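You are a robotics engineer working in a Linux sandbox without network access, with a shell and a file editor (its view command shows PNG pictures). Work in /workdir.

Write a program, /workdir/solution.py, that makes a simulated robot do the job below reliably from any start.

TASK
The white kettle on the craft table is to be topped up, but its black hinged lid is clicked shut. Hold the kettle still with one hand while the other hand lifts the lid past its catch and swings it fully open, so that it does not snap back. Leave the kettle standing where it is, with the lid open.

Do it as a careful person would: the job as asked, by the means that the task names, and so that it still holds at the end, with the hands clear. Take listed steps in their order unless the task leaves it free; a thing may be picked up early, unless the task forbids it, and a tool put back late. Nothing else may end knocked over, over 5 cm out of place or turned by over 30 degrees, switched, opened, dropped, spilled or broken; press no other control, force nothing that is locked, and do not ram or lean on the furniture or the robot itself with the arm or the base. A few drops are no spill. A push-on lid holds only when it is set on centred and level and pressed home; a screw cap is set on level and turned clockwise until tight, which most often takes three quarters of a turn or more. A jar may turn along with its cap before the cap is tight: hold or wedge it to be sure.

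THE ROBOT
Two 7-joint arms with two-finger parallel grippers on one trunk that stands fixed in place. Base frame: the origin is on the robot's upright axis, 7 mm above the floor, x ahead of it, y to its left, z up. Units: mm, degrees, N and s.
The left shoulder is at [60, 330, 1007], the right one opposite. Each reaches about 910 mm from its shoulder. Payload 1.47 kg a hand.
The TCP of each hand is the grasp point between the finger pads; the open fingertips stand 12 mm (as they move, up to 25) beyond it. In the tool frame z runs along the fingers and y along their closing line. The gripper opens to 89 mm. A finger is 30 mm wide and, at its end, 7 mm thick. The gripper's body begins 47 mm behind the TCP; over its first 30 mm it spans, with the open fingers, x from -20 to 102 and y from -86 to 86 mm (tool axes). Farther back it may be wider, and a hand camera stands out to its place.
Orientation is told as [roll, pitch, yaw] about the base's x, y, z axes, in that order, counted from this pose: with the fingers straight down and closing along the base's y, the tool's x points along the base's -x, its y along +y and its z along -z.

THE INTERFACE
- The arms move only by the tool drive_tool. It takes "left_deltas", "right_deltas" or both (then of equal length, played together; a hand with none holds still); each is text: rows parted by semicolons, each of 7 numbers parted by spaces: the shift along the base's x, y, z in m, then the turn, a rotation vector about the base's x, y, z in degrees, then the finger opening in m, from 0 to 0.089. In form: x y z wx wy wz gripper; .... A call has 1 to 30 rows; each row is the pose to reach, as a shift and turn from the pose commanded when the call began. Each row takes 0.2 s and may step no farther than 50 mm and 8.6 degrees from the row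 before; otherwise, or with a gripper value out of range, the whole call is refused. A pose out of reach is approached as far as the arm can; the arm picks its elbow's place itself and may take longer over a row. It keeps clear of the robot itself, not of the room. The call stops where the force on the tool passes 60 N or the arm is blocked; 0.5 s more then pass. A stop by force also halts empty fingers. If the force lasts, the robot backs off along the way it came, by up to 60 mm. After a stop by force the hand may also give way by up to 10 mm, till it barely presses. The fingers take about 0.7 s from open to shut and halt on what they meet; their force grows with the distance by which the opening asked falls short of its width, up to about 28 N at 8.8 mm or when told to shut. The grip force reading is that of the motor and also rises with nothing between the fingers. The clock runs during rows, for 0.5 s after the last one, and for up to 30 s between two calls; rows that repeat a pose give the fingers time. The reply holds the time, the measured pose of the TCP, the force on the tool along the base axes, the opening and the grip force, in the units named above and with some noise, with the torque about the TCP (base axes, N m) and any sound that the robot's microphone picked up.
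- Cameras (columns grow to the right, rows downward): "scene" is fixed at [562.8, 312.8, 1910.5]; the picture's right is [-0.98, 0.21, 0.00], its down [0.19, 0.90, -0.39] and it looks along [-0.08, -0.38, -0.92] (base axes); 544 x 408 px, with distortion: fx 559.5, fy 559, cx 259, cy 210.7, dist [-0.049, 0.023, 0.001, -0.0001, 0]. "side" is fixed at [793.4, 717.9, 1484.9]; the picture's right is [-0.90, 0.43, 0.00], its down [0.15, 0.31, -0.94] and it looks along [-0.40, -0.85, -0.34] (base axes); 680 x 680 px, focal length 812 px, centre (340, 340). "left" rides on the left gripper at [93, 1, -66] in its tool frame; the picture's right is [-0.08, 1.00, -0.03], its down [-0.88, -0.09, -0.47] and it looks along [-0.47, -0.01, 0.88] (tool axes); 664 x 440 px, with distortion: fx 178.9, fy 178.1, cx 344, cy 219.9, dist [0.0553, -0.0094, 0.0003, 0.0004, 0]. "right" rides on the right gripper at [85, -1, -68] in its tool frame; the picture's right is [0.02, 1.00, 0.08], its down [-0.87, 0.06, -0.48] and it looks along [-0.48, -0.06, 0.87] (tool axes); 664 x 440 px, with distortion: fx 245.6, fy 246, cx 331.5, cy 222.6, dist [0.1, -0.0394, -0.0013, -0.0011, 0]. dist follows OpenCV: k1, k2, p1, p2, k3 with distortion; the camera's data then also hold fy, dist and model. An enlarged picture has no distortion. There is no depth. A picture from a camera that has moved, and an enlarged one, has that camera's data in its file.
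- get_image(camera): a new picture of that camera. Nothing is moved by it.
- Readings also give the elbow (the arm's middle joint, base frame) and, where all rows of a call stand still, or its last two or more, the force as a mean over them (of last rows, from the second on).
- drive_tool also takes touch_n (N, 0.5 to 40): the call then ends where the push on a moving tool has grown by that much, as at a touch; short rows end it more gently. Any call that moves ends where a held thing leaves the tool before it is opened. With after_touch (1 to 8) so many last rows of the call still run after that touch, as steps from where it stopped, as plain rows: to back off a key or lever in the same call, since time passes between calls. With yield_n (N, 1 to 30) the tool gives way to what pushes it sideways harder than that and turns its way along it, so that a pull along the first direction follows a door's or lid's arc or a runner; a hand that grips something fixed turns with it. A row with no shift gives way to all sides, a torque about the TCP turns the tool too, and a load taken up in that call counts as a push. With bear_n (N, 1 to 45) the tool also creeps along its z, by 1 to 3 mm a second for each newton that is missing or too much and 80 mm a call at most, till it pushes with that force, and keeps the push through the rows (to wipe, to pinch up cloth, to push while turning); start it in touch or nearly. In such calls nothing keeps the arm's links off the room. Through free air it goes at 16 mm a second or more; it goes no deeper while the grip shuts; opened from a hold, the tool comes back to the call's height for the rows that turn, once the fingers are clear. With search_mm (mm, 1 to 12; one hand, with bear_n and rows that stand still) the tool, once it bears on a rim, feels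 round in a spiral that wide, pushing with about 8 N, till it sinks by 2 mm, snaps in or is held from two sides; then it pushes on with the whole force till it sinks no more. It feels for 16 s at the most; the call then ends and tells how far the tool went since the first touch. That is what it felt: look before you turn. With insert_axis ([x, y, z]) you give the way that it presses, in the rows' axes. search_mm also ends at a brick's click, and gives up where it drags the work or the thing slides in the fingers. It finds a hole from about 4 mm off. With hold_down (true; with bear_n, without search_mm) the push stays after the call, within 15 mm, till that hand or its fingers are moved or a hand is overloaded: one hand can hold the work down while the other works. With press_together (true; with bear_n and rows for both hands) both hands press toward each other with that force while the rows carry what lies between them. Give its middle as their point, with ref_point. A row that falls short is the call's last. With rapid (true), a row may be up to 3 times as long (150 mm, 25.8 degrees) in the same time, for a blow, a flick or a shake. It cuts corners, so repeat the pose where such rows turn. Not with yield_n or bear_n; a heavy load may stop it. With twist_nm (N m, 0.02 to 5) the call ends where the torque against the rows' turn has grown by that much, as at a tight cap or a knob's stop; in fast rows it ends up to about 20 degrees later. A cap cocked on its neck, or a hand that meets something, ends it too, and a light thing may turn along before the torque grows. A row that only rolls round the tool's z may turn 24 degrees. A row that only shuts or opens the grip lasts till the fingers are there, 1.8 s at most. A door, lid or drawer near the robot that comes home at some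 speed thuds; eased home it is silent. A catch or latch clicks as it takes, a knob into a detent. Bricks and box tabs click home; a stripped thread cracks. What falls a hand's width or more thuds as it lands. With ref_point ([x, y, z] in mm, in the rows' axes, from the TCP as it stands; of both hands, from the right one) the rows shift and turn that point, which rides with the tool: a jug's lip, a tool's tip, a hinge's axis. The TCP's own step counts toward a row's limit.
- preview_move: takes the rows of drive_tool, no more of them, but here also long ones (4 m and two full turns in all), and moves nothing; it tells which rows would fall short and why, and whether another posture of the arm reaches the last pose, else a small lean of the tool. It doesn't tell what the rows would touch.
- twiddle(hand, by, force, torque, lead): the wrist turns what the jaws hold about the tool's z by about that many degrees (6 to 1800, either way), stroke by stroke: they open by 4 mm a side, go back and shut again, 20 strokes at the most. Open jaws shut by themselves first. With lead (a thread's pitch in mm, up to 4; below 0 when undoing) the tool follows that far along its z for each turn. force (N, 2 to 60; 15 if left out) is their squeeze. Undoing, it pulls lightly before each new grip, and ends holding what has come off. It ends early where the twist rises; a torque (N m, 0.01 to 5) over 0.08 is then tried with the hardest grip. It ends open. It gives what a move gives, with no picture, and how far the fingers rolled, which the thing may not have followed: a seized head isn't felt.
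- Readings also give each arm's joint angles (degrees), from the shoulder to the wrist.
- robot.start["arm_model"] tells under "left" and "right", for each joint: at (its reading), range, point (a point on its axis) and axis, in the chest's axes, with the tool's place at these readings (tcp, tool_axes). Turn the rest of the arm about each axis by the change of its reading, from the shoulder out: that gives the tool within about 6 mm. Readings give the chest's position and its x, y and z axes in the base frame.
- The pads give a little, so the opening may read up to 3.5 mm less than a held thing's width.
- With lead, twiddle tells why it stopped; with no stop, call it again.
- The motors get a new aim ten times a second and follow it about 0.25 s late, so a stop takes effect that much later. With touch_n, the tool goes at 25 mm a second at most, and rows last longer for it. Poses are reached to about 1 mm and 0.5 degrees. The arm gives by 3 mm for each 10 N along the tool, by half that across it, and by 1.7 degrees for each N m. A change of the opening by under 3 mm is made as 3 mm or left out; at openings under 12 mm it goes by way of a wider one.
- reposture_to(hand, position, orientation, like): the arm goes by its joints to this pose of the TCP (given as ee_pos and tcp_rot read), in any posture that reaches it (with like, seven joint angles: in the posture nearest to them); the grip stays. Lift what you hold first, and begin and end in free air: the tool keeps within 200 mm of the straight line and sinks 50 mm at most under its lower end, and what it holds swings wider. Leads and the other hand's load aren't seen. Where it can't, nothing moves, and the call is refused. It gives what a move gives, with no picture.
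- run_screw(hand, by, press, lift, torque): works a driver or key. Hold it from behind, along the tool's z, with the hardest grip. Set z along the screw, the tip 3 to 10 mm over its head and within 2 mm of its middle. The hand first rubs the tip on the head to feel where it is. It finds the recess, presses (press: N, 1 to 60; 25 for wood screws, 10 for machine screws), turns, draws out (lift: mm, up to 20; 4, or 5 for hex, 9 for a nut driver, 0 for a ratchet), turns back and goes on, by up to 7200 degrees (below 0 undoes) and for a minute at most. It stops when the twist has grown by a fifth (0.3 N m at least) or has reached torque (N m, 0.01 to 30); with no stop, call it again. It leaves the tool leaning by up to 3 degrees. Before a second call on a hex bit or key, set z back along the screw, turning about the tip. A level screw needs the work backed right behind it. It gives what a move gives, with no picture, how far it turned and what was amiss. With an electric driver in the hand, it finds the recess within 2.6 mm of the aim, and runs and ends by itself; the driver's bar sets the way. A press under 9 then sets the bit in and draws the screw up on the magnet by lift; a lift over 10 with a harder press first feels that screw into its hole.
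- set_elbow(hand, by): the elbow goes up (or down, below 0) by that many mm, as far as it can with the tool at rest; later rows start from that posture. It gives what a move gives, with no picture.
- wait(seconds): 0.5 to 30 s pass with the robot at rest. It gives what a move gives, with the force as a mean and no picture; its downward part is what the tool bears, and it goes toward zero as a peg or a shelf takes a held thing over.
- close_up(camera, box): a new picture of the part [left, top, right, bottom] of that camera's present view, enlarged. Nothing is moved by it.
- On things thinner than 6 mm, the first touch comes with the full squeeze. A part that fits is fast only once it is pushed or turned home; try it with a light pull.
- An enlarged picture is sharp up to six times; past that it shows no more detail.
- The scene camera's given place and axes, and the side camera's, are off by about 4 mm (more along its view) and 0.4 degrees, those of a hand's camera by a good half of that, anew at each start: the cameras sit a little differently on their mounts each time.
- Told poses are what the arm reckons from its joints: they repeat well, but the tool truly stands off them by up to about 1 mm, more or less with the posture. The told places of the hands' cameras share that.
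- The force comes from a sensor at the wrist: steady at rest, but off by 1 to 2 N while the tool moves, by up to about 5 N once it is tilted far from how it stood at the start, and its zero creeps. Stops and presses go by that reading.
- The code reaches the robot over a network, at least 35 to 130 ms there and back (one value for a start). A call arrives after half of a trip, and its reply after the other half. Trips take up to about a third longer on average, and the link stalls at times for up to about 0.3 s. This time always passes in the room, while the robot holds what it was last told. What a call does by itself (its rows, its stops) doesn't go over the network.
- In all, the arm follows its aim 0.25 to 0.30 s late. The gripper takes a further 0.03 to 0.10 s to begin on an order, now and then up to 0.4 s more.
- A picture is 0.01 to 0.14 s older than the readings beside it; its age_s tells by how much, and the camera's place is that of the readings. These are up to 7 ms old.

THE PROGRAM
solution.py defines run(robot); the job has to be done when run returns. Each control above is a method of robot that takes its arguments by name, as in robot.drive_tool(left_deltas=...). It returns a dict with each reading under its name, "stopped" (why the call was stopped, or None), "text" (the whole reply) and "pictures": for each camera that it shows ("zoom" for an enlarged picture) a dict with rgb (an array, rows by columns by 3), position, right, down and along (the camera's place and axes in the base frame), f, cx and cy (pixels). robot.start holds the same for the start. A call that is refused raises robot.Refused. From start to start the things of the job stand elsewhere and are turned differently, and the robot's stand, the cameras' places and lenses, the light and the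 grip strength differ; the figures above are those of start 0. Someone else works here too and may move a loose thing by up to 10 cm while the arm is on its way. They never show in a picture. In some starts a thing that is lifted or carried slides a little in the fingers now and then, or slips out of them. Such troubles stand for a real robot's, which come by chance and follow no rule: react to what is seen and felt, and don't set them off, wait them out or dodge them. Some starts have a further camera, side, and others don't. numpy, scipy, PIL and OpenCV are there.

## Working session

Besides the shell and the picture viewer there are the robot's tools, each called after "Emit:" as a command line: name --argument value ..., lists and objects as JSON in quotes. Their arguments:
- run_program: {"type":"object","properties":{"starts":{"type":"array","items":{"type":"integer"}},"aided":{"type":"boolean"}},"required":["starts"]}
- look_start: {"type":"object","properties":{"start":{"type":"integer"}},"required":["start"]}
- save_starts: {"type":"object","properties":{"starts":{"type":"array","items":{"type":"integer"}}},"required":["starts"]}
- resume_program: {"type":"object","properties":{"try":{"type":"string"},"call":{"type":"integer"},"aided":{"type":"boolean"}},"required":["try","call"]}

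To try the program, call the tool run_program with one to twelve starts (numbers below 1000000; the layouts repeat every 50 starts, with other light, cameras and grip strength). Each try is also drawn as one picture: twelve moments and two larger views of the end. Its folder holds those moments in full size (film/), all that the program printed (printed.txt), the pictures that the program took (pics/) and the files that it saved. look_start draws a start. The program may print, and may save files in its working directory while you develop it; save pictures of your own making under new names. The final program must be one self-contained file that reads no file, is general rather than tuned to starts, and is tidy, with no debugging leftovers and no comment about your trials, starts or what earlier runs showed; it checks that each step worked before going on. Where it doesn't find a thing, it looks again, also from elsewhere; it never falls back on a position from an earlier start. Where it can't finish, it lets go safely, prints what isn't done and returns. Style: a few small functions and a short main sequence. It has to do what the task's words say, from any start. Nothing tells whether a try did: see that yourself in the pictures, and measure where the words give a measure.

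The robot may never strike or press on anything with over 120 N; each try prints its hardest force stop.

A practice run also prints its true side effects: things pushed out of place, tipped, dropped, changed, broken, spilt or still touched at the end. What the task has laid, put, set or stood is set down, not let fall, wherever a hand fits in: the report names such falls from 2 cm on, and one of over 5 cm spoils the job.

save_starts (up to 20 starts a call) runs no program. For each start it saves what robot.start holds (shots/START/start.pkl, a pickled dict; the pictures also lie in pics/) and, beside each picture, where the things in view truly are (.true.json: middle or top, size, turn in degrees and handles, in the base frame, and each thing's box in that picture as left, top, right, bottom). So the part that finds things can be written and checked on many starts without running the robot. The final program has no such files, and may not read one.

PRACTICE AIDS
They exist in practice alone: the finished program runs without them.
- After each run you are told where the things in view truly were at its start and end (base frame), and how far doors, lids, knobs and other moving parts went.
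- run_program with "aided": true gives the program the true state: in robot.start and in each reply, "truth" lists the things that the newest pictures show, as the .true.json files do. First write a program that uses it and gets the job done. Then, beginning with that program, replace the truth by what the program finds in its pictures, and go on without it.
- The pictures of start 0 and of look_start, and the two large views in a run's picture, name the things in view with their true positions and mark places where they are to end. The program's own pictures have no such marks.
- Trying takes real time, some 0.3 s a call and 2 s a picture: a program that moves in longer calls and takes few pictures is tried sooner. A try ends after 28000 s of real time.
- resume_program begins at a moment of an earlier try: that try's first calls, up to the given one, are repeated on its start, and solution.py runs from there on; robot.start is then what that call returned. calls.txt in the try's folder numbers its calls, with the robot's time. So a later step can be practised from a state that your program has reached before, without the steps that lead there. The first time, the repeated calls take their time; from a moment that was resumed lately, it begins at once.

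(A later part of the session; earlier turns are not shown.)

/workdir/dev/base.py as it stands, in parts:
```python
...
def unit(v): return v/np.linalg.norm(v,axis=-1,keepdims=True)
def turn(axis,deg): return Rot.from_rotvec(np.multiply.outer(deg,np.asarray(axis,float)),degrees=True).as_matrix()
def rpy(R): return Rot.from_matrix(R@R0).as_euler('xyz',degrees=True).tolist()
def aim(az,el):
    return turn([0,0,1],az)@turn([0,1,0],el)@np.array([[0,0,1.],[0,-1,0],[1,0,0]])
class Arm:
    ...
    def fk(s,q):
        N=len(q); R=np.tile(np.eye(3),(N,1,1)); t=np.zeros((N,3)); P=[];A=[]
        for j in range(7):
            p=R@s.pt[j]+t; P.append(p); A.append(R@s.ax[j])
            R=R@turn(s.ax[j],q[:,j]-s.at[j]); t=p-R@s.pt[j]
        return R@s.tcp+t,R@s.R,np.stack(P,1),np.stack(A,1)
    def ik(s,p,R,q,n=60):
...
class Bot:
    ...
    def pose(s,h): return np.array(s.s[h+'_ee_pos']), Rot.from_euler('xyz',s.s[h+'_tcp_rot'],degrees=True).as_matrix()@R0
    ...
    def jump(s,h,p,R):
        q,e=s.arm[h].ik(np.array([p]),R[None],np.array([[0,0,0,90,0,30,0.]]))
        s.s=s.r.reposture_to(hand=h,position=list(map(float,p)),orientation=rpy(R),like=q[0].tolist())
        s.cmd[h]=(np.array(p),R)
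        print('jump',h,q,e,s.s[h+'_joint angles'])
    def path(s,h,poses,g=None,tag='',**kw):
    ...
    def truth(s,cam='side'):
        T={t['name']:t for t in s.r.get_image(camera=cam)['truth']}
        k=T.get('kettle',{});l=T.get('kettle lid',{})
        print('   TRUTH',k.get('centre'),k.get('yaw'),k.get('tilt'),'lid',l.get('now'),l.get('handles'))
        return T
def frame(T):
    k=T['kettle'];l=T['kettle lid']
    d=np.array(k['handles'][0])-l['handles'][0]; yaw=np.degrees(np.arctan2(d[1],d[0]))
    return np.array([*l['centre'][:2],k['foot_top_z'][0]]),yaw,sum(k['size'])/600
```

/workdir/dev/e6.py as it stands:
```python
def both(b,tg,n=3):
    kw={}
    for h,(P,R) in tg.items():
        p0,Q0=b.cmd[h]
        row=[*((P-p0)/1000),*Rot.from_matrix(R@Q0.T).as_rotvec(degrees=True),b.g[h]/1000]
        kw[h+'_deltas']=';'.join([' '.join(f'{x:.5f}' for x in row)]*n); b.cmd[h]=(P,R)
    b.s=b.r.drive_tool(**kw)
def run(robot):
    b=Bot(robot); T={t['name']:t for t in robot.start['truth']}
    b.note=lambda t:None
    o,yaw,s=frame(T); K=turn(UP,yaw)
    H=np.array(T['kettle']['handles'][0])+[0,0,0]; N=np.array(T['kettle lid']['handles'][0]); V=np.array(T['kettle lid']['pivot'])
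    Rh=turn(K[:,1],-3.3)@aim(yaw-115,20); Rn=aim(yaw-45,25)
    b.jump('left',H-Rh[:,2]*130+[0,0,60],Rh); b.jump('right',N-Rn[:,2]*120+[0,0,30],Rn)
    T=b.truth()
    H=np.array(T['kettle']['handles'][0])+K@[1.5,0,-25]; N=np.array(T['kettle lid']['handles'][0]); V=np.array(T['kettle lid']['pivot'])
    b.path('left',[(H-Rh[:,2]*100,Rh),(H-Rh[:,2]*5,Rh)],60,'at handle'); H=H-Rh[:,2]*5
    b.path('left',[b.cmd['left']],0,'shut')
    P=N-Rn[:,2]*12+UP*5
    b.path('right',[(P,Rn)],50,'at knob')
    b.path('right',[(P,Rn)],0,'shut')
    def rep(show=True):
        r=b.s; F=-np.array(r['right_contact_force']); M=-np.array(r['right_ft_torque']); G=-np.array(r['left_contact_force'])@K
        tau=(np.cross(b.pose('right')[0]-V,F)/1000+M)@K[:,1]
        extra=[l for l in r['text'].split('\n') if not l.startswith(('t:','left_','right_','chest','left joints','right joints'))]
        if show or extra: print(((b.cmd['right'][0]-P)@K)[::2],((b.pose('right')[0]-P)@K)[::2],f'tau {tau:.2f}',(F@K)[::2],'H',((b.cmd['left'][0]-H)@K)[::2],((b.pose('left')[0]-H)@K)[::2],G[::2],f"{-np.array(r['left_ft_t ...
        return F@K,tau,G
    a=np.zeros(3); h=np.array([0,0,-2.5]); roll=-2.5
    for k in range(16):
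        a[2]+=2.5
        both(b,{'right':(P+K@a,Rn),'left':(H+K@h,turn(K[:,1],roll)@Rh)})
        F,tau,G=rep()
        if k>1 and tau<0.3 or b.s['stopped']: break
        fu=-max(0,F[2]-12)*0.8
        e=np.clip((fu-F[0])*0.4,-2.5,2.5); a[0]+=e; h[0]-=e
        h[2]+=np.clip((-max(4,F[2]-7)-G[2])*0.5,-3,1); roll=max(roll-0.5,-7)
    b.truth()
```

```bash
cd /workdir; cat > dev/tq.py <<'E'
def torques(arm,q,F):
    t,R,P,A=arm.fk(q); z=R[:,:,2]
    links=[(2,1.87,P[:,1]+(P[:,2]-P[:,1])*.44),(3,1.64,P[:,3]),(4,1.73,P[:,4]+unit(P[:,3]-P[:,4])*227),(5,1.32,P[:,4]+unit(P[:,3]-P[:,4])*26),(6,1.33,t-z*214),(7,1.0,t-z*100)]
    g=np.zeros((len(q),7))
    for n,m,c in links: g[:,:n]+=(np.cross(A[:,:n],c[:,None]-P[:,:n])@UP)*m*9.81/1000
    return g,np.cross(A,t[:,None]-P)@F/1000
E
cat > t.py <<'E'
exec(open('dev/base.py').read()); exec(open('dev/tq.py').read())
s=pickle.load(open('shots/29/start.pkl','rb')); a=Arm(s,'right')
g,f=torques(a,np.array([[30.7,-23.3,-16.4,128.8,59.6,27,-76]]),np.array([0,-9.3,23.4])); print(g,f,g+f)
rng=np.random.default_rng(0)
for az,el in((45,25),(0,25),(20,50),(20,70)):
    R=aim(az,el); P=np.array([638,-95,1110])-R[:,2]*12
    q0=np.array([[20+d,20,-d,90,0,30,0.] for d in(-120,-90,-60,-30,0,30,60,90,120)])
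    q,e=a.ik(np.tile(P,(9,1)),np.tile(R,(9,1,1)),q0); g,f=torques(a,q,UP)
    cap=(np.array([50,50,30,30,30,20,20])-g*np.sign(f))/np.abs(f).clip(1e-3)
    print(az,el)
    for i in (0,2,4,6,8): print(q[i],e[i].round(),cap[i,1:4])
E
python t.py
```

```text
[[  0.  -10.3   2.3 -16.7  -0.6  -1.1   0. ]] [[ -4.7 -12.8  -3.7 -14.    0.7  -3.9   0. ]] [[ -4.7 -23.2  -1.4 -30.6   0.1  -5.    0. ]]
45 25
[-71.5  33.1  97.4 126.5  -5.9  -1.4 -30.9] 0.0 [1624.8   58.5   33.7]
[-72.1  30.7 100.2 126.2  13.6  -1.2 -47.1] 0.0 [1349.3   65.    31.6]
[ -3.6  -2.8  22.1 117.7  85.7  24.4 -96.1] 0.0 [  58.4 2301.    24. ]
[106.6 -24.2 -76.7 122.6  47.8   2.4 -74.9] 0.0 [988.4  88.4  28.4]
[ 167.     3.  -148.8  117.7   86.1   24.9  -96.2] 0.0 [  66.9 1594.4   24. ]
0 25
[-141.9    2.8  167.   117.9  -85.7   22.9   95.9] 0.0 [  53.4 3776.    24. ]
[-63.1 -27.6  77.7 125.1 -30.6  -0.9  60.3] 0.0 [1172.8   74.8   29.9]
[ 45.   -2.9 -19.7 117.9 -85.9  23.3  95.9] 0.0 [  56.7 2545.5   24. ]
[ 116.5   29.9 -100.4  126.5  -14.3   -1.9   46.8] 0.0 [1297.9   67.2   31.2]
[115.9  32.3 -97.3 126.8   6.6  -2.1  29.3] 0.0 [1551.7   60.5   33.2]
20 50
[-109.8    0.5  132.4  109.7   -3.9   30.7    5.1] 0.0 [  88.4 7335.7   23.4]
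[-42.8  -0.8  65.  109.8  -1.6  30.6   3.5] 0.0 [ 159.9 3621.2   23.4]
[ 22.7  -0.3  -0.2 109.8  -3.1  30.7   4.6] 0.0 [   48.3 30000.1    23.4]
[ 88.3  -0.8 -65.6 109.7  -4.6  30.7   5.6] 0.0 [ 167.9 3700.7   23.4]
[ 144.7    0.6 -122.4  109.8   -2.1   30.6    3.9] 0.0 [ 118.7 5233.    23.4]
20 70
[-109.1  -22.4  117.6   81.6   23.6   68.1  -11.2] 0.0 [ 75.8 132.3  31. ]
[-21.1  19.5  54.6  81.8 -20.5  67.3  13.9] 0.0 [ 66.6 174.7  29.5]
[22.3 12.8  0.2 82.4 -1.  64.8  2.7] 0.0 [   40.3 30010.5    26.8]
[ 65.6  19.3 -53.9  81.9  18.4  66.8  -8.4] 0.0 [ 66.7 176.8  29.3]
[ 151.2  -25.1 -112.2   81.2  -29.4   69.9   18.6] 0.0 [ 80.3 110.2  32.8]
```

```bash
cd /workdir; python - <<'E'
s=open('dev/e6.py').read()
s=s.replace("Rn=aim(yaw-45,25)","Rn=aim(yaw-65,30)")
s=s.replace("b.jump('right',N-Rn[:,2]*120+[0,0,30],Rn)","""p=N-Rn[:,2]*80+[0,0,30]
    q,e=b.arm['right'].ik(p[None],Rn[None],np.array([[-70,50,100,125,0,0,0.]])); b.s=robot.reposture_to(hand='right',position=p.tolist(),orientation=rpy(Rn),like=q[0].tolist()); b.cmd['right']=(p,Rn); print(q,b.s['right_joint angles'])""")
s=s.replace("F,tau,G=rep()","""F,tau,G=rep(k%2 or k>5)
        if k in (4,9):
            q=np.array([b.s['right_joint angles']]); g,f=torques(b.arm['right'],q,K@F); print(q,g+f)""")
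s=s.replace("a[2]+=2.5","a[2]+=2.5*(k<10); tw=max(0,k-9)*1.5").replace("(P+K@a,Rn)","(P+K@a,turn(K[:,1],tw)@Rn)")
open('dev/e7.py','w').write(s)
E
cat dev/base.py dev/tq.py dev/e7.py | sed "s/        print('jump'.*//" > solution.py
```

```text
(no output)
```

Emit:
run_program --starts '[29,79]' --aided true

```text
start 29: the program ran to its end; ended at 36 s after 24 calls; force stops 0; side effects: kettle lid is still touched; kettle is still touched; picture: runs/012_start29/film.png
truly, at the start (base frame, mm): kettle middle [639.0, -49.0, 977.0], turned 90.0 degrees; kettle lid middle [638.0, -78.0, 1081.0], turned to -0.0 degrees (shut 0.0, open 82.0)
truly, at the end (base frame, mm): kettle middle [637.0, -51.0, 978.0], turned 88.0 degrees; kettle lid middle [634.0, -79.0, 1082.0], turned to 0.1 degrees (shut 0.0, open 82.0); kettle switch middle [738.0, -30.0, 901.0], turned to 0.0 degrees (shut 0.0, open 14.0); wide flat glue brush middle [821.0, 84.0, 883.0], turned -10.0 degrees; dark blue felt squeegee middle [818.0, -354.0, 879.0], turned -66.0 degrees; paint stir stick middle [972.0, -175.0, 878.0], turned -96.0 degrees; round paint brush middle [906.0, -285.0, 884.0], turned -20.0 degrees
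truly, parts that move: kettle lid turns from 0 (shut) to 82 (open) degrees: -0 at the start, -0 to 0.1 on the way, 0.1 at the end; kettle switch turns from 0 (shut) to 14 (open) degrees: -0 at the start, -0 to -0 on the way, 0 at the end
[[-129.8   20.3  151.1  131.   -25.9    7.5   16.5]] [-126.4, 20.8, 147.7, 130.6, -30.3, 8.3, 19.7]
   TRUTH [639.0, -49.0, 977.0] 90.0 0 lid -0.0 [[638.0, -95.0, 1105.0]]
[1.2 5. ] [0.4 0.4] tau 0.92 [-0.2 11.3] H [-1.2 -2.9] [-0.7 -0.1] [ 0.3 -4.4] -0.88 23.6 24.3
[ 0.1 10. ] [0.9 1.2] tau 1.33 [-1. 18.] H [-0.1 -4.8] [-0.4  0.7] [ 1. -7.] -1.09 23.9 24.3
[[-105.8    6.2  126.8  126.6  -14.4   -1.5    8.2]] [[ -1.8  18.    0.9 -27.5   0.7  -7.3   0. ]]
[-2.8 15. ] [0.2 1.7] tau 1.59 [-4.5 22.1] H [ 2.8 -9.2] [-1.1  0.4] [  4.5 -10.2] -1.18 24.3 24.3
[-4.2 17.5] [-0.   1.9] tau 1.60 [-5.7 21.9] H [  4.2 -11.6] [-1.9  0.4] [  6.5 -12.9] -1.13 24.9 23.9
[-5.1 20. ] [0.1 2.2] tau 1.62 [-7.1 22.8] H [  5.1 -12.6] [-2.   0.4] [  7.2 -13.9] -1.11 24.9 23.9
[-5.7 22.5] [-0.2  2.4] tau 1.58 [-8.  22.9] H [  5.7 -13.6] [-2.2  0.3] [  8.2 -15.1] -1.08 25.3 23.9
[-6. 25.] [-0.5  2.7] tau 1.62 [-8.  22.9] H [  6. -14.] [-2.4  0.3] [  8.1 -14.7] -1.10 25.6 23.9
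[[-106.9    7.5  128.1  126.6  -15.9    0.6    9. ]] [[ -4.1  19.6  -0.7 -28.7   0.9  -7.6   0. ]]
[-6.3 25. ] [-0.   3.2] tau 1.57 [-8.4 22.2] H [  6.3 -14.6] [-2.6 -0. ] [  8.7 -15.6] -1.09 25.6 23.9
[-6.2 25. ] [0.3 3.5] tau 1.59 [-8.6 22.7] H [  6.2 -14.4] [-2.6 -0. ] [  8.7 -15.9] -1.05 25.6 23.9
[-6.2 25. ] [0.1 3.8] tau 1.61 [-9.3 22.8] H [  6.2 -14.3] [-3.   0.2] [  9. -16.] -0.97 25.6 23.9
[-5.9 25. ] [0.3 4. ] tau 1.52 [-9.  22.4] H [  5.9 -14.2] [-3.1  0.1] [  8.1 -15.1] -0.95 25.6 23.9
[-5.6 25. ] [0.5 4.4] tau 1.47 [-8.8 22.1] H [  5.6 -14.4] [-3.1 -0. ] [  8.1 -14.9] -0.97 25.6 23.9
[-5.4 25. ] [0.9 4.8] tau 1.54 [-8.9 22.4] H [  5.4 -14.5] [-3.2 -0. ] [  7.9 -15.1] -0.98 25.6 23.9
   TRUTH [637.0, -51.0, 978.0] 88.0 1 lid 0.1 [[634.0, -96.0, 1106.0]]

start 79: the program ran to its end; ended at 35 s after 24 calls; force stops 0; side effects: kettle lid is still touched; kettle is still touched; picture: runs/012_start79/film.png
truly, at the start (base frame, mm): kettle middle [639.0, -49.0, 977.0], turned 90.0 degrees; kettle lid middle [638.0, -78.0, 1081.0], turned to -0.0 degrees (shut 0.0, open 82.0)
truly, at the end (base frame, mm): kettle middle [636.0, -51.0, 978.0], turned 88.0 degrees; kettle lid middle [634.0, -80.0, 1081.0], turned to 0.1 degrees (shut 0.0, open 82.0); kettle switch middle [737.0, -29.0, 900.0], turned to 0.0 degrees (shut 0.0, open 14.0); wide flat glue brush middle [821.0, 84.0, 883.0], turned -10.0 degrees; dark blue felt squeegee middle [818.0, -354.0, 879.0], turned -66.0 degrees; paint stir stick middle [972.0, -175.0, 878.0], turned -96.0 degrees; round paint brush middle [906.0, -285.0, 884.0], turned -20.0 degrees
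truly, parts that move: kettle lid turns from 0 (shut) to 82 (open) degrees: -0 at the start, -0 to 0.2 on the way, 0.1 at the end; kettle switch turns from 0 (shut) to 14 (open) degrees: -0 at the start, -0 to -0 on the way, 0 at the end
[[-129.8   20.2  151.   131.   -25.9    7.5   16.5]] [-126.9, 20.8, 148.2, 130.7, -30.2, 8.1, 19.7]
   TRUTH [639.0, -49.0, 977.0] 90.0 0 lid -0.0 [[638.0, -95.0, 1105.0]]
[-1.  5.] [-0.2  0.4] tau 1.00 [ 0.7 11.4] H [ 1.  -3.1] [-0.4  0.2] [ 1.5 -4. ] -0.96 23.7 24.3
[-2. 10.] [-1.   1.1] tau 1.42 [-0.4 17.6] H [ 2.  -4.7] [-1.   1.1] [ 2.9 -6.7] -1.07 24.0 24.3
[[-106.     6.4  126.9  126.9  -14.2   -1.8    7.7]] [[ -1.3  17.7   1.4 -27.7   0.6  -7.4  -0. ]]
[-5.5 15. ] [-1.2  2.5] tau 1.67 [-4.8 21.8] H [ 5.5 -9.3] [-1.3  0.8] [  6.8 -11.5] -1.07 24.3 24.0
[-6.7 17.5] [-1.3  3.5] tau 1.65 [-5.8 22. ] H [  6.7 -11. ] [-1.5  0.6] [  7.8 -12. ] -1.07 25.0 24.0
[-7.6 20. ] [-1.6  4.2] tau 1.67 [-6.3 22. ] H [  7.6 -12.5] [-1.9  0.1] [  8.8 -12.7] -1.07 25.0 24.3
[-8.3 22.5] [-1.4  5.7] tau 1.63 [-7.4 21.8] H [  8.3 -13.6] [-2.  -0.1] [  9.2 -14.6] -1.02 25.3 24.3
[-8.5 25. ] [-1.9  6.8] tau 1.65 [-7.3 22.1] H [  8.5 -13.7] [-2.2 -0. ] [  9.6 -14.2] -1.11 25.6 24.3
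[[-106.6    8.   127.8  126.6  -15.3    0.2    7.9]] [[ -4.   18.9  -0.5 -28.6   0.9  -7.5  -0. ]]
[-8.8 25. ] [-1.9  7.1] tau 1.62 [-7.8 21.9] H [  8.8 -14.1] [-2.3  0.2] [  9.6 -14.5] -1.06 25.6 24.3
[-8.8 25. ] [-1.6  7.6] tau 1.61 [-8.7 22.1] H [  8.8 -14.4] [-2.3  0.3] [ 10.2 -15.5] -0.97 25.6 24.3
[-8.6 25. ] [-1.3  8. ] tau 1.57 [-8.9 21.8] H [  8.6 -14.1] [-2.4  0.3] [ 10.3 -15.5] -0.97 25.6 24.3
[-8.1 25. ] [-1.2  8.2] tau 1.61 [-8.4 21.6] H [  8.1 -13.8] [-2.7  0.3] [  9.4 -14.4] -0.98 25.6 24.0
[-7.9 25. ] [-0.7  8.5] tau 1.55 [-8.7 21.7] H [  7.9 -13.9] [-2.8  0.2] [  9.4 -14.5] -0.96 25.6 24.0
[-7.5 25. ] [-0.   8.7] tau 1.55 [-8.3 21.8] H [  7.5 -14. ] [-2.8  0.2] [  9.3 -14.4] -0.96 25.6 24.0
   TRUTH [636.0, -51.0, 978.0] 88.0 0 lid 0.1 [[634.0, -97.0, 1106.0]]
```

```bash
cd /workdir; python - <<'E'
s=open('dev/e6.py').read()
s=s.replace("Rn=aim(yaw-45,25)","Rn=aim(yaw-65,30)")
s=s[:s.index("    a=np.zeros(3); h=")]
s+='''
    def more():
        q=np.array([b.s['right_joint angles']]); g,f=torques(b.arm['right'],q,-np.array(b.s['right_contact_force']))
        print('     rot',Rot.from_matrix(b.pose('right')[1]@Rn.T).as_rotvec(degrees=True)@K,'F',-np.array(b.s['right_contact_force'])@K,q[0],(g+f)[0])
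    def go(a,h,roll,tw):
        both(b,{'right':(P+K@a,turn(K[:,1],tw)@Rn),'left':(H+K@h,turn(K[:,1],roll)@Rh)}); rep(); more()
    print('twist')
    for tw in (2,4,7,10,0): go([0,0,0],[0,0,-2.5],-2.5,tw)
    for by in (-60,-100):
        b.s=robot.set_elbow(hand='right',by=by); print('elbow',b.s['right_elbow']); rep(); more()
        for k in (.3,.6,1,1.2,0): go(np.array([-6,0,24])*k,np.array([6,0,-14])*k,-2.5-4*k,0)
    b.truth()
'''
open('dev/e8.py','w').write(s)
E
cat dev/base.py dev/tq.py dev/e8.py | sed "s/        print('jump'.*//" > solution.py
```

```text
(no output)
```

Emit:
run_program --starts '[29]' --aided true

```text
start 29: the program crashed; ended at 19 s after 12 calls; force stops 0; side effects: kettle lid is still touched; kettle is still touched; picture: runs/013_start29/film.png
truly, at the start (base frame, mm): kettle middle [639.0, -49.0, 977.0], turned 90.0 degrees; kettle lid middle [638.0, -78.0, 1081.0], turned to -0.0 degrees (shut 0.0, open 82.0)
truly, at the end (base frame, mm): kettle middle [638.0, -49.0, 977.0], turned 89.0 degrees; kettle lid middle [638.0, -78.0, 1081.0], turned to -0.0 degrees (shut 0.0, open 82.0); kettle switch middle [738.0, -26.0, 899.0], turned to 0.0 degrees (shut 0.0, open 14.0); wide flat glue brush middle [821.0, 84.0, 883.0], turned -10.0 degrees; dark blue felt squeegee middle [818.0, -354.0, 879.0], turned -66.0 degrees; paint stir stick middle [972.0, -175.0, 878.0], turned -96.0 degrees; round paint brush middle [906.0, -285.0, 884.0], turned -20.0 degrees
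truly, parts that move: kettle lid turns from 0 (shut) to 82 (open) degrees: -0 at the start, -0 to -0 on the way, -0 at the end; kettle switch turns from 0 (shut) to 14 (open) degrees: -0 at the start, -0 to -0 on the way, 0 at the end
   TRUTH [639.0, -49.0, 977.0] 90.0 0 lid -0.0 [[638.0, -95.0, 1105.0]]
twist
[0. 0.] [1.1 0. ] tau 0.31 [-1.6  0.4] H [ 0.  -2.5] [-0.5 -0.1] [-0.1 -3.9] -0.65 23.6 24.3
     rot [ 0.1  1.4 -0.1] F [-1.6  1.2  0.4] [ 26.9  -3.3  -2.  126.5  18.6  -2.6 -19.6] [ -0.6 -18.6  -0.6 -15.8  -0.4  -2.5   0. ]
[0. 0.] [1.5 0.1] tau 0.12 [-3.6  0.3] H [ 0.  -2.5] [-0.8 -0.1] [ 1.2 -3.7] -0.77 23.6 23.9
     rot [-0.1  3.6  0.1] F [-3.6  1.   0.3] [ 20.5  -3.5   2.4 126.7   5.7  -1.8  -9.2] [ -1.8 -18.6  -1.9 -15.7   0.1  -2.5   0. ]
[0. 0.] [2.2 0.9] tau 0.13 [-2.3 -1. ] H [ 0.  -2.5] [-0.8 -0.1] [ 1.2 -4. ] -0.62 23.6 23.9
     rot [-0.1  6.5  0.1] F [-2.3  0.3 -1. ] [ 14.8  -3.6   6.6 125.8  -7.1   0.1   0.6] [ -1.2 -17.6  -1.4 -15.2   0.3  -2.1   0. ]
[0. 0.] [2.7 1.6] tau -0.04 [-4.7 -1.9] H [ 0.  -2.5] [-1.2 -0.1] [ 2.4 -3.6] -0.65 23.6 23.9
     rot [-0.4  9.6  0.3] F [-4.7  0.4 -1.9] [ 11.5  -3.7   9.  124.7 -16.7   2.4   7.1] [ -2.6 -16.9  -2.8 -14.6   0.6  -1.5   0. ]
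Traceback (most recent call last):
  File "solution.py", line 107, in run
    for tw in (2,4,7,10,0): go([0,0,0],[0,0,-2.5],-2.5,tw)
                            ~~^^^^^^^^^^^^^^^^^^^^^^^^^^^^
  File "solution.py", line 105, in go
    both(b,{'right':(P+K@a,turn(K[:,1],tw)@Rn),'left':(H+K@h,turn(K[:,1],roll)@Rh)}); rep(); more()
    ~~~~^^^^^^^^^^^^^^^^^^^^^^^^^^^^^^^^^^^^^^^^^^^^^^^^^^^^^^^^^^^^^^^^^^^^^^^^^^^^
  File "solution.py", line 79, in both
    b.s=b.r.drive_tool(**kw)
        ~~~~~~~~~~~~~~^^^^^^
Refused: row 1 steps farther than a row can; nothing moved
```

```bash
cd /workdir; sed -i "/for tw in (2,4,7,10,0)/d" dev/e8.py; cat dev/base.py dev/tq.py dev/e8.py | sed "s/        print('jump'.*//" > solution.py
```

```text
(no output)
```

Emit:
run_program --starts '[29]' --aided true

```text
start 29: the program ran to its end; ended at 32 s after 20 calls; force stops 0; side effects: kettle lid is still touched; kettle is still touched; picture: runs/014_start29/film.png
truly, at the start (base frame, mm): kettle middle [639.0, -49.0, 977.0], turned 90.0 degrees; kettle lid middle [638.0, -78.0, 1081.0], turned to -0.0 degrees (shut 0.0, open 82.0)
truly, at the end (base frame, mm): kettle middle [640.0, -49.0, 977.0], turned 90.0 degrees; kettle lid middle [640.0, -78.0, 1083.0], turned to 2.6 degrees (shut 0.0, open 82.0); kettle switch middle [739.0, -24.0, 899.0], turned to 0.0 degrees (shut 0.0, open 14.0); wide flat glue brush middle [821.0, 84.0, 883.0], turned -10.0 degrees; dark blue felt squeegee middle [818.0, -354.0, 879.0], turned -66.0 degrees; paint stir stick middle [972.0, -175.0, 878.0], turned -96.0 degrees; round paint brush middle [906.0, -285.0, 884.0], turned -20.0 degrees
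truly, parts that move: kettle lid turns from 0 (shut) to 82 (open) degrees: -0 at the start, -0 to 14.7 on the way, 2.6 at the end; kettle switch turns from 0 (shut) to 14 (open) degrees: -0 at the start, -0 to -0 on the way, 0 at the end
1] F [-3.   0.2  8.5] [-66.2 -33.8  78.8 118.1  91.2  27.2 -66.8] [ -1.7   6.2 -15.  -17.   -0.4  -3.2   0. ]
[-3.6 14.4] [0.4 0.5] tau 1.31 [-4.5 18.3] H [ 3.6 -8.4] [-0.4  0.9] [ 4.6 -9.5] -1.17 23.9 24.3
     rot [1.1 0.3 0.2] F [-4.5  0.6 18.3] [-66.1 -34.   78.4 118.1  89.5  27.9 -65.3] [ -2.4   6.1 -19.1 -21.2   0.   -4.8   0. ]
[-6. 24.] [2.3 4.3] tau 1.89 [-8.  27.6] H [  6. -14.] [-1.9 -0.2] [  8.2 -14.1] -1.11 26.0 23.9
     rot [1.7 0.3 0.9] F [-8.  -0.5 27.6] [-65.7 -33.9  77.5 117.7  87.5  29.2 -63.9] [ -4.6   6.1 -24.1 -24.8   0.4  -6.9   0. ]
[-7.2 28.8] [ 5.1 23.7] tau 0.15 [-13.4   7.7] H [  7.2 -16.8] [-3.1 -2. ] [  9.4 -16. ] -1.14 25.6 23.6
     rot [ 0.3 -0.5  1.2] F [-13.4   2.7   7.7] [-64.8 -33.7  75.9 116.5  87.2  29.6 -63.4] [ -6.9   6.8 -19.6 -13.3  -0.6  -5.1   0. ]
[0. 0.] [0.  8.3] tau -0.57 [ -2.  -10.6] H [0. 0.] [-0.9 -2.2] [ 4.5 -0.1] -0.75 23.6 24.3
     rot [-0.7 -0.8  0.3] F [ -2.   -2.5 -10.6] [-65.3 -32.6  78.3 117.8  92.1  26.  -68.2] [-1.7  6.2 -8.1 -8.2 -1.  -0.8 -0. ]
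elbow [49.0, -72.0, 1155.0]
[0. 0.] [0.5 8.2] tau -0.42 [-1.7 -8.7] H [0. 0.] [-0.4 -2.1] [ 3.9 -0.1] -0.78 23.6 24.3
     rot [-0.8 -0.7  0.3] F [-1.7  0.1 -8.7] [-76.6 -63.3  69.9 119.3 108.2  54.8 -62.3] [ -0.9  12.1 -12.4  -5.4  -0.9  -0.7   0. ]
[-1.8  7.2] [0.6 8.5] tau 0.07 [-2.7 -0.3] H [ 1.8 -4.2] [-0.4 -2. ] [ 4.7 -1.1] -1.03 23.6 24.3
     rot [-0.3 -0.3  0.2] F [-2.7  0.2 -0.3] [-76.7 -63.3  69.8 119.  107.1  54.9 -61.7] [ -1.5  13.  -17.2  -7.4   0.   -2.1   0. ]
[-3.6 14.4] [ 0.5 10.4] tau 0.18 [-4.9  6.5] H [ 3.6 -8.4] [-1.1 -1. ] [ 6.  -6.5] -1.18 23.9 24.3
     rot [-0.1  0.4  0.2] F [-4.9  0.3  6.5] [-76.8 -63.2  69.5 118.5 106.   55.1 -61.3] [ -2.7  14.  -21.5  -8.3   0.6  -3.5   0. ]
[-6. 24.] [ 2.7 18.3] tau 0.14 [-9.6  9.1] H [  6. -14.] [-1.5 -0.2] [  8.8 -12.5] -1.32 24.9 23.9
     rot [0.1 0.4 0.8] F [-9.6  0.6  9.1] [-76.9 -62.4  68.9 117.6 104.7  55.8 -60.8] [ -5.3  14.8 -24.2  -7.1   0.5  -4.8   0. ]
[-7.2 28.8] [ 4.  20.9] tau 0.12 [-12.1  10.5] H [  7.2 -16.8] [-1.6 -0.1] [  9.  -16.3] -1.31 25.3 23.6
     rot [0.4 0.4 1.1] F [-12.1   0.8  10.5] [-77.1 -62.1  68.7 117.1 104.2  56.1 -60.5] [ -6.7  15.3 -25.6  -6.5   0.4  -5.5   0. ]
[0. 0.] [0.7 7.9] tau -0.45 [-1.3 -9.2] H [0. 0.] [-0.6 -2.1] [ 2.7 -0.3] -0.54 23.6 24.3
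     rot [-0.9 -0.8  0.1] F [-1.3  0.3 -9.2] [-76.5 -63.4  69.9 119.4 108.3  54.6 -62.2] [ -0.7  12.  -12.   -5.5  -0.9  -0.6  -0. ]
   TRUTH [640.0, -49.0, 977.0] 90.0 0 lid 2.6 [[640.0, -93.0, 1108.0]]
```

```bash
cd /workdir; cat > dev/e9.py <<'E'
def run(robot):
    b=Bot(robot); T={t['name']:t for t in robot.start['truth']}
    b.note=lambda t:None
    o,yaw,s=frame(T); K=turn(UP,yaw); o=o-K[:,0]*3.6*s
    R=aim(yaw-90,90)
    W=lambda u,v,w:o+K@np.array([u,v,w])*s+UP*24.5
    b.jump('right',W(-70,0,290),R)
    b.path('right',[(W(-70,0,260),R)]*5,0)
    for u,v in ((-100,0),(-94,0),(-88,0),(-82,0),(-76,0),(-70,0),(-65,0),(-60,0),(-55,0),(-50,0),(-45,0),(-70,40),(-80,30),(-60,50)):
        b.path('right',[(W(u,v,222),R)]*2)
        b.path('right',[(W(u,v,w),R) for w in np.arange(220,178,-2)],touch_n=2.0)
        p=(b.pose('right')[0]-UP*24.5-o)@K/s
        print(u,v,p,np.array(b.s['right_contact_force'])@K,np.array(b.s['right_ft_torque'])@K*10,(b.s['stopped'] or '')[:130 if u==-82 else 20])
        b.path('right',[(W(u,v,222),R)])
    b.truth()
E
cat dev/base.py dev/e9.py | sed "s/        print('jump'.*//" > solution.py
```

```text
(no output)
```

Emit:
run_program --starts '[17]' --aided true

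```text
start 17: the program ran to its end; ended at 79 s after 45 calls; force stops 0; side effects: the hand isn't clear of kettle; picture: runs/015_start17/film.png
truly, at the start (base frame, mm): kettle middle [581.0, -20.0, 887.0], turned 94.0 degrees; kettle lid middle [582.0, -46.0, 979.0], turned to -0.0 degrees (shut 0.0, open 82.0)
truly, at the end (base frame, mm): kettle middle [581.0, -20.0, 887.0], turned 94.0 degrees; kettle lid middle [582.0, -46.0, 979.0], turned to -0.0 degrees (shut 0.0, open 82.0); kettle switch middle [668.0, 8.0, 817.0], turned to 0.0 degrees (shut 0.0, open 14.0); dark blue felt squeegee middle [803.0, -217.0, 799.0], turned -100.0 degrees; wide flat glue brush middle [755.0, 121.0, 802.0], turned 70.0 degrees; round paint brush middle [874.0, -170.0, 803.0], turned -13.0 degrees; paint stir stick middle [920.0, -84.0, 798.0], turned -118.0 degrees
truly, parts that move: kettle lid turns from 0 (shut) to 82 (open) degrees: -0 at the start, -0 to -0 on the way, -0 at the end; kettle switch turns from 0 (shut) to 14 (open) degrees: -0 at the start, -0 to -0 on the way, 0 at the end
-100 0 [-100.1   -0.2  180.2] [-0.1  0.1  0.3] [-0.1  0.  -0.1] 
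-94 0 [-94.4  -0.  196.1] [-0.1  0.3  1. ] [ 0.1 -0.   0. ] stopped in row 16 (r
-88 0 [-87.8   0.4 205.3] [0.  0.1 0.3] [-0.2  0.1 -0.1] stopped in row 11 (r
-82 0 [-82.   -0.1 205. ] [-0.1  0.4  0.8] [-0.2 -0.1  0. ] stopped in row 10 (right hand): the force on the tool changed by as much as was asked; the commanded pose now lies on the row's li
-76 0 [-76.1   0.2 205. ] [-0.2  0.2  0.5] [-0.3 -0.3  0. ] stopped in row 10 (r
-70 0 [-70.2  -0.3 204.9] [-0.2  0.6  0.9] [-0.5 -0.1  0. ] stopped in row 11 (r
-65 0 [-64.8  -0.5 205.3] [-0.2  0.5  1.5] [-0.2 -0.1 -0.1] stopped in row 11 (r
-60 0 [-59.8   0.7 203.9] [0.1 0.6 0.8] [-0.4  0.3  0. ] stopped in row 11 (r
-55 0 [-55.1   0.1 204. ] [-0.2  0.2  0.9] [-0.2 -0.2  0. ] stopped in row 12 (r
-50 0 [-49.7  -0.2 210.2] [-0.5  0.4  0.8] [-0.5  0.   0. ] stopped in row 8 (ri
-45 0 [-45.5  -0.3 211.4] [-0.2  0.4  1.1] [-0.5 -0.2  0. ] stopped in row 8 (ri
-70 40 [-70.1  40.1 179.7] [-0.1  0.1  0.3] [-0.2 -0.1  0. ] 
-80 30 [-79.2  30.2 179.3] [-0.1  0.2  0.2] [-0.3 -0.2 -0.1] 
-60 50 [-59.9  50.8 195. ] [-0.1  0.1  0.3] [-0.2 -0.2  0. ] stopped in row 16 (r
   TRUTH [581.0, -20.0, 887.0] 94.0 0 lid -0.0 [[584.0, -61.0, 1001.0]]
```

```bash
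cd /workdir && ls && ls dev runs | head -80 && cat dev/base.py dev/tq.py
```

```text
dev
m_left.png
m_scene.png
m_side.png
pics
runs
shots
solution.py
start0
summ.py
t.png
t.py
t2.png
dev:
base.py
e1.py
e2.py
e3.py
e4.py
e5.py
e6.py
e7.py
e8.py
e9.py
tq.py

runs:
003_start0
003_start10
003_start19
003_start7
004_start0
005_start0
006_start17
007_start29
008_start17
008_start29
009_start0
009_start1
009_start10
009_start12
009_start13
009_start15
009_start19
009_start2
009_start21
009_start4
009_start5
009_start7
010_start117
010_start129
010_start29
010_start67
010_start79
011_start117
011_start29
011_start79
012_start29
012_start79
013_start29
014_start29
015_start17
import numpy as np, pickle
from scipy.spatial.transform import Rotation as Rot
R0=np.diag([-1.,1,-1]); UP=np.array([0,0,1.])
np.set_printoptions(precision=1,suppress=True,linewidth=200)
def unit(v): return v/np.linalg.norm(v,axis=-1,keepdims=True)
def turn(axis,deg): return Rot.from_rotvec(np.multiply.outer(deg,np.asarray(axis,float)),degrees=True).as_matrix()
def rpy(R): return Rot.from_matrix(R@R0).as_euler('xyz',degrees=True).tolist()
def aim(az,el):
    return turn([0,0,1],az)@turn([0,1,0],el)@np.array([[0,0,1.],[0,-1,0],[1,0,0]])
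class Arm:
    def __init__(s,start,h):
        m=start['arm_model'][h]; c=np.array(start['chest position'])
        s.at=np.array(m['at']); s.lim=np.array(m['range']); s.pt=np.array(m['point'])+c; s.ax=unit(np.array(m['axis']))
        s.tcp=np.array(m['tcp'])+c; s.R=np.array(m['tool_axes']).T
    def fk(s,q):
        N=len(q); R=np.tile(np.eye(3),(N,1,1)); t=np.zeros((N,3)); P=[];A=[]
        for j in range(7):
            p=R@s.pt[j]+t; P.append(p); A.append(R@s.ax[j])
            R=R@turn(s.ax[j],q[:,j]-s.at[j]); t=p-R@s.pt[j]
        return R@s.tcp+t,R@s.R,np.stack(P,1),np.stack(A,1)
    def ik(s,p,R,q,n=60):
        q=q.copy()
        for _ in range(n):
            t,Q,P,A=s.fk(q)
            e=np.c_[(p-t)/300,Rot.from_matrix(R@Q.transpose(0,2,1)).as_rotvec()]
            Jt=np.concatenate([np.cross(A,t[:,None]-P)/300,A],2)
            d=(Jt@np.linalg.solve(Jt.transpose(0,2,1)@Jt+0.003*np.eye(6),e[...,None]))[...,0]
            d=np.degrees(d); d*=np.minimum(1,20/np.abs(d).max(1,keepdims=True).clip(1e-9))
            q=np.clip(q+d,s.lim[:,0]+8,s.lim[:,1]-8)
        return q,np.linalg.norm(e,axis=1)*300
class Bot:
    def __init__(s,robot):
        s.r=robot; s.s=robot.start; s.arm={h:Arm(robot.start,h) for h in('left','right')}; s.g={'left':89,'right':89}
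        s.cmd={h:s.pose(h) for h in s.arm}
    def pose(s,h): return np.array(s.s[h+'_ee_pos']), Rot.from_euler('xyz',s.s[h+'_tcp_rot'],degrees=True).as_matrix()@R0
    def note(s,tag):
        r=s.s
        extra=[l for l in r['text'].split('\n') if not l.startswith(('t:','left_','right_','chest','left joints','right joints'))]
        print(tag,r['t'],'|',*[f"{h[0]} F{r[h+'_contact_force']} T{r[h+'_ft_torque']} w{r[h+'_width']} g{r[h+'_grasp_force']} e{s.pose(h)[0]-s.cmd[h][0]} |" for h in s.arm],r['stopped'] or '',*extra)
    def jump(s,h,p,R):
        q,e=s.arm[h].ik(np.array([p]),R[None],np.array([[0,0,0,90,0,30,0.]]))
        s.s=s.r.reposture_to(hand=h,position=list(map(float,p)),orientation=rpy(R),like=q[0].tolist())
        s.cmd[h]=(np.array(p),R)
        print('jump',h,q,e,s.s[h+'_joint angles'])
    def path(s,h,poses,g=None,tag='',**kw):
        if g is not None: s.g[h]=g
        p0,Q0=s.cmd[h]; p,Q=p0,Q0; rows=[]
        for P,R in poses:
            d=P-p; w=Rot.from_matrix(R@Q.T).as_rotvec(degrees=True)
            n=int(max(np.linalg.norm(d)/20,np.linalg.norm(w)/6))+1
            for k in range(1,n+1):
                Rk=turn(w,k/n)@Q
                rows.append([*((p+d*k/n-p0)/1000),*Rot.from_matrix(Rk@Q0.T).as_rotvec(degrees=True),s.g[h]/1000])
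            p,Q=P,R
        s.s=s.r.drive_tool(**{h+'_deltas':';'.join(' '.join(f'{x:.5f}' for x in r) for r in rows)},**kw)
        s.cmd[h]=(p,Q) if not s.s['stopped'] and 'out of reach' not in s.s['text'] else s.pose(h)
        s.note(tag)
    def truth(s,cam='side'):
        T={t['name']:t for t in s.r.get_image(camera=cam)['truth']}
        k=T.get('kettle',{});l=T.get('kettle lid',{})
        print('   TRUTH',k.get('centre'),k.get('yaw'),k.get('tilt'),'lid',l.get('now'),l.get('handles'))
        return T
def frame(T):
    k=T['kettle'];l=T['kettle lid']
    d=np.array(k['handles'][0])-l['handles'][0]; yaw=np.degrees(np.arctan2(d[1],d[0]))
    return np.array([*l['centre'][:2],k['foot_top_z'][0]]),yaw,sum(k['size'])/600
def torques(arm,q,F):
    t,R,P,A=arm.fk(q); z=R[:,:,2]
    links=[(2,1.87,P[:,1]+(P[:,2]-P[:,1])*.44),(3,1.64,P[:,3]),(4,1.73,P[:,4]+unit(P[:,3]-P[:,4])*227),(5,1.32,P[:,4]+unit(P[:,3]-P[:,4])*26),(6,1.33,t-z*214),(7,1.0,t-z*100)]
    g=np.zeros((len(q),7))
    for n,m,c in links: g[:,:n]+=(np.cross(A[:,:n],c[:,None]-P[:,:n])@UP)*m*9.81/1000
    return g,np.cross(A,t[:,None]-P)@F/1000
```

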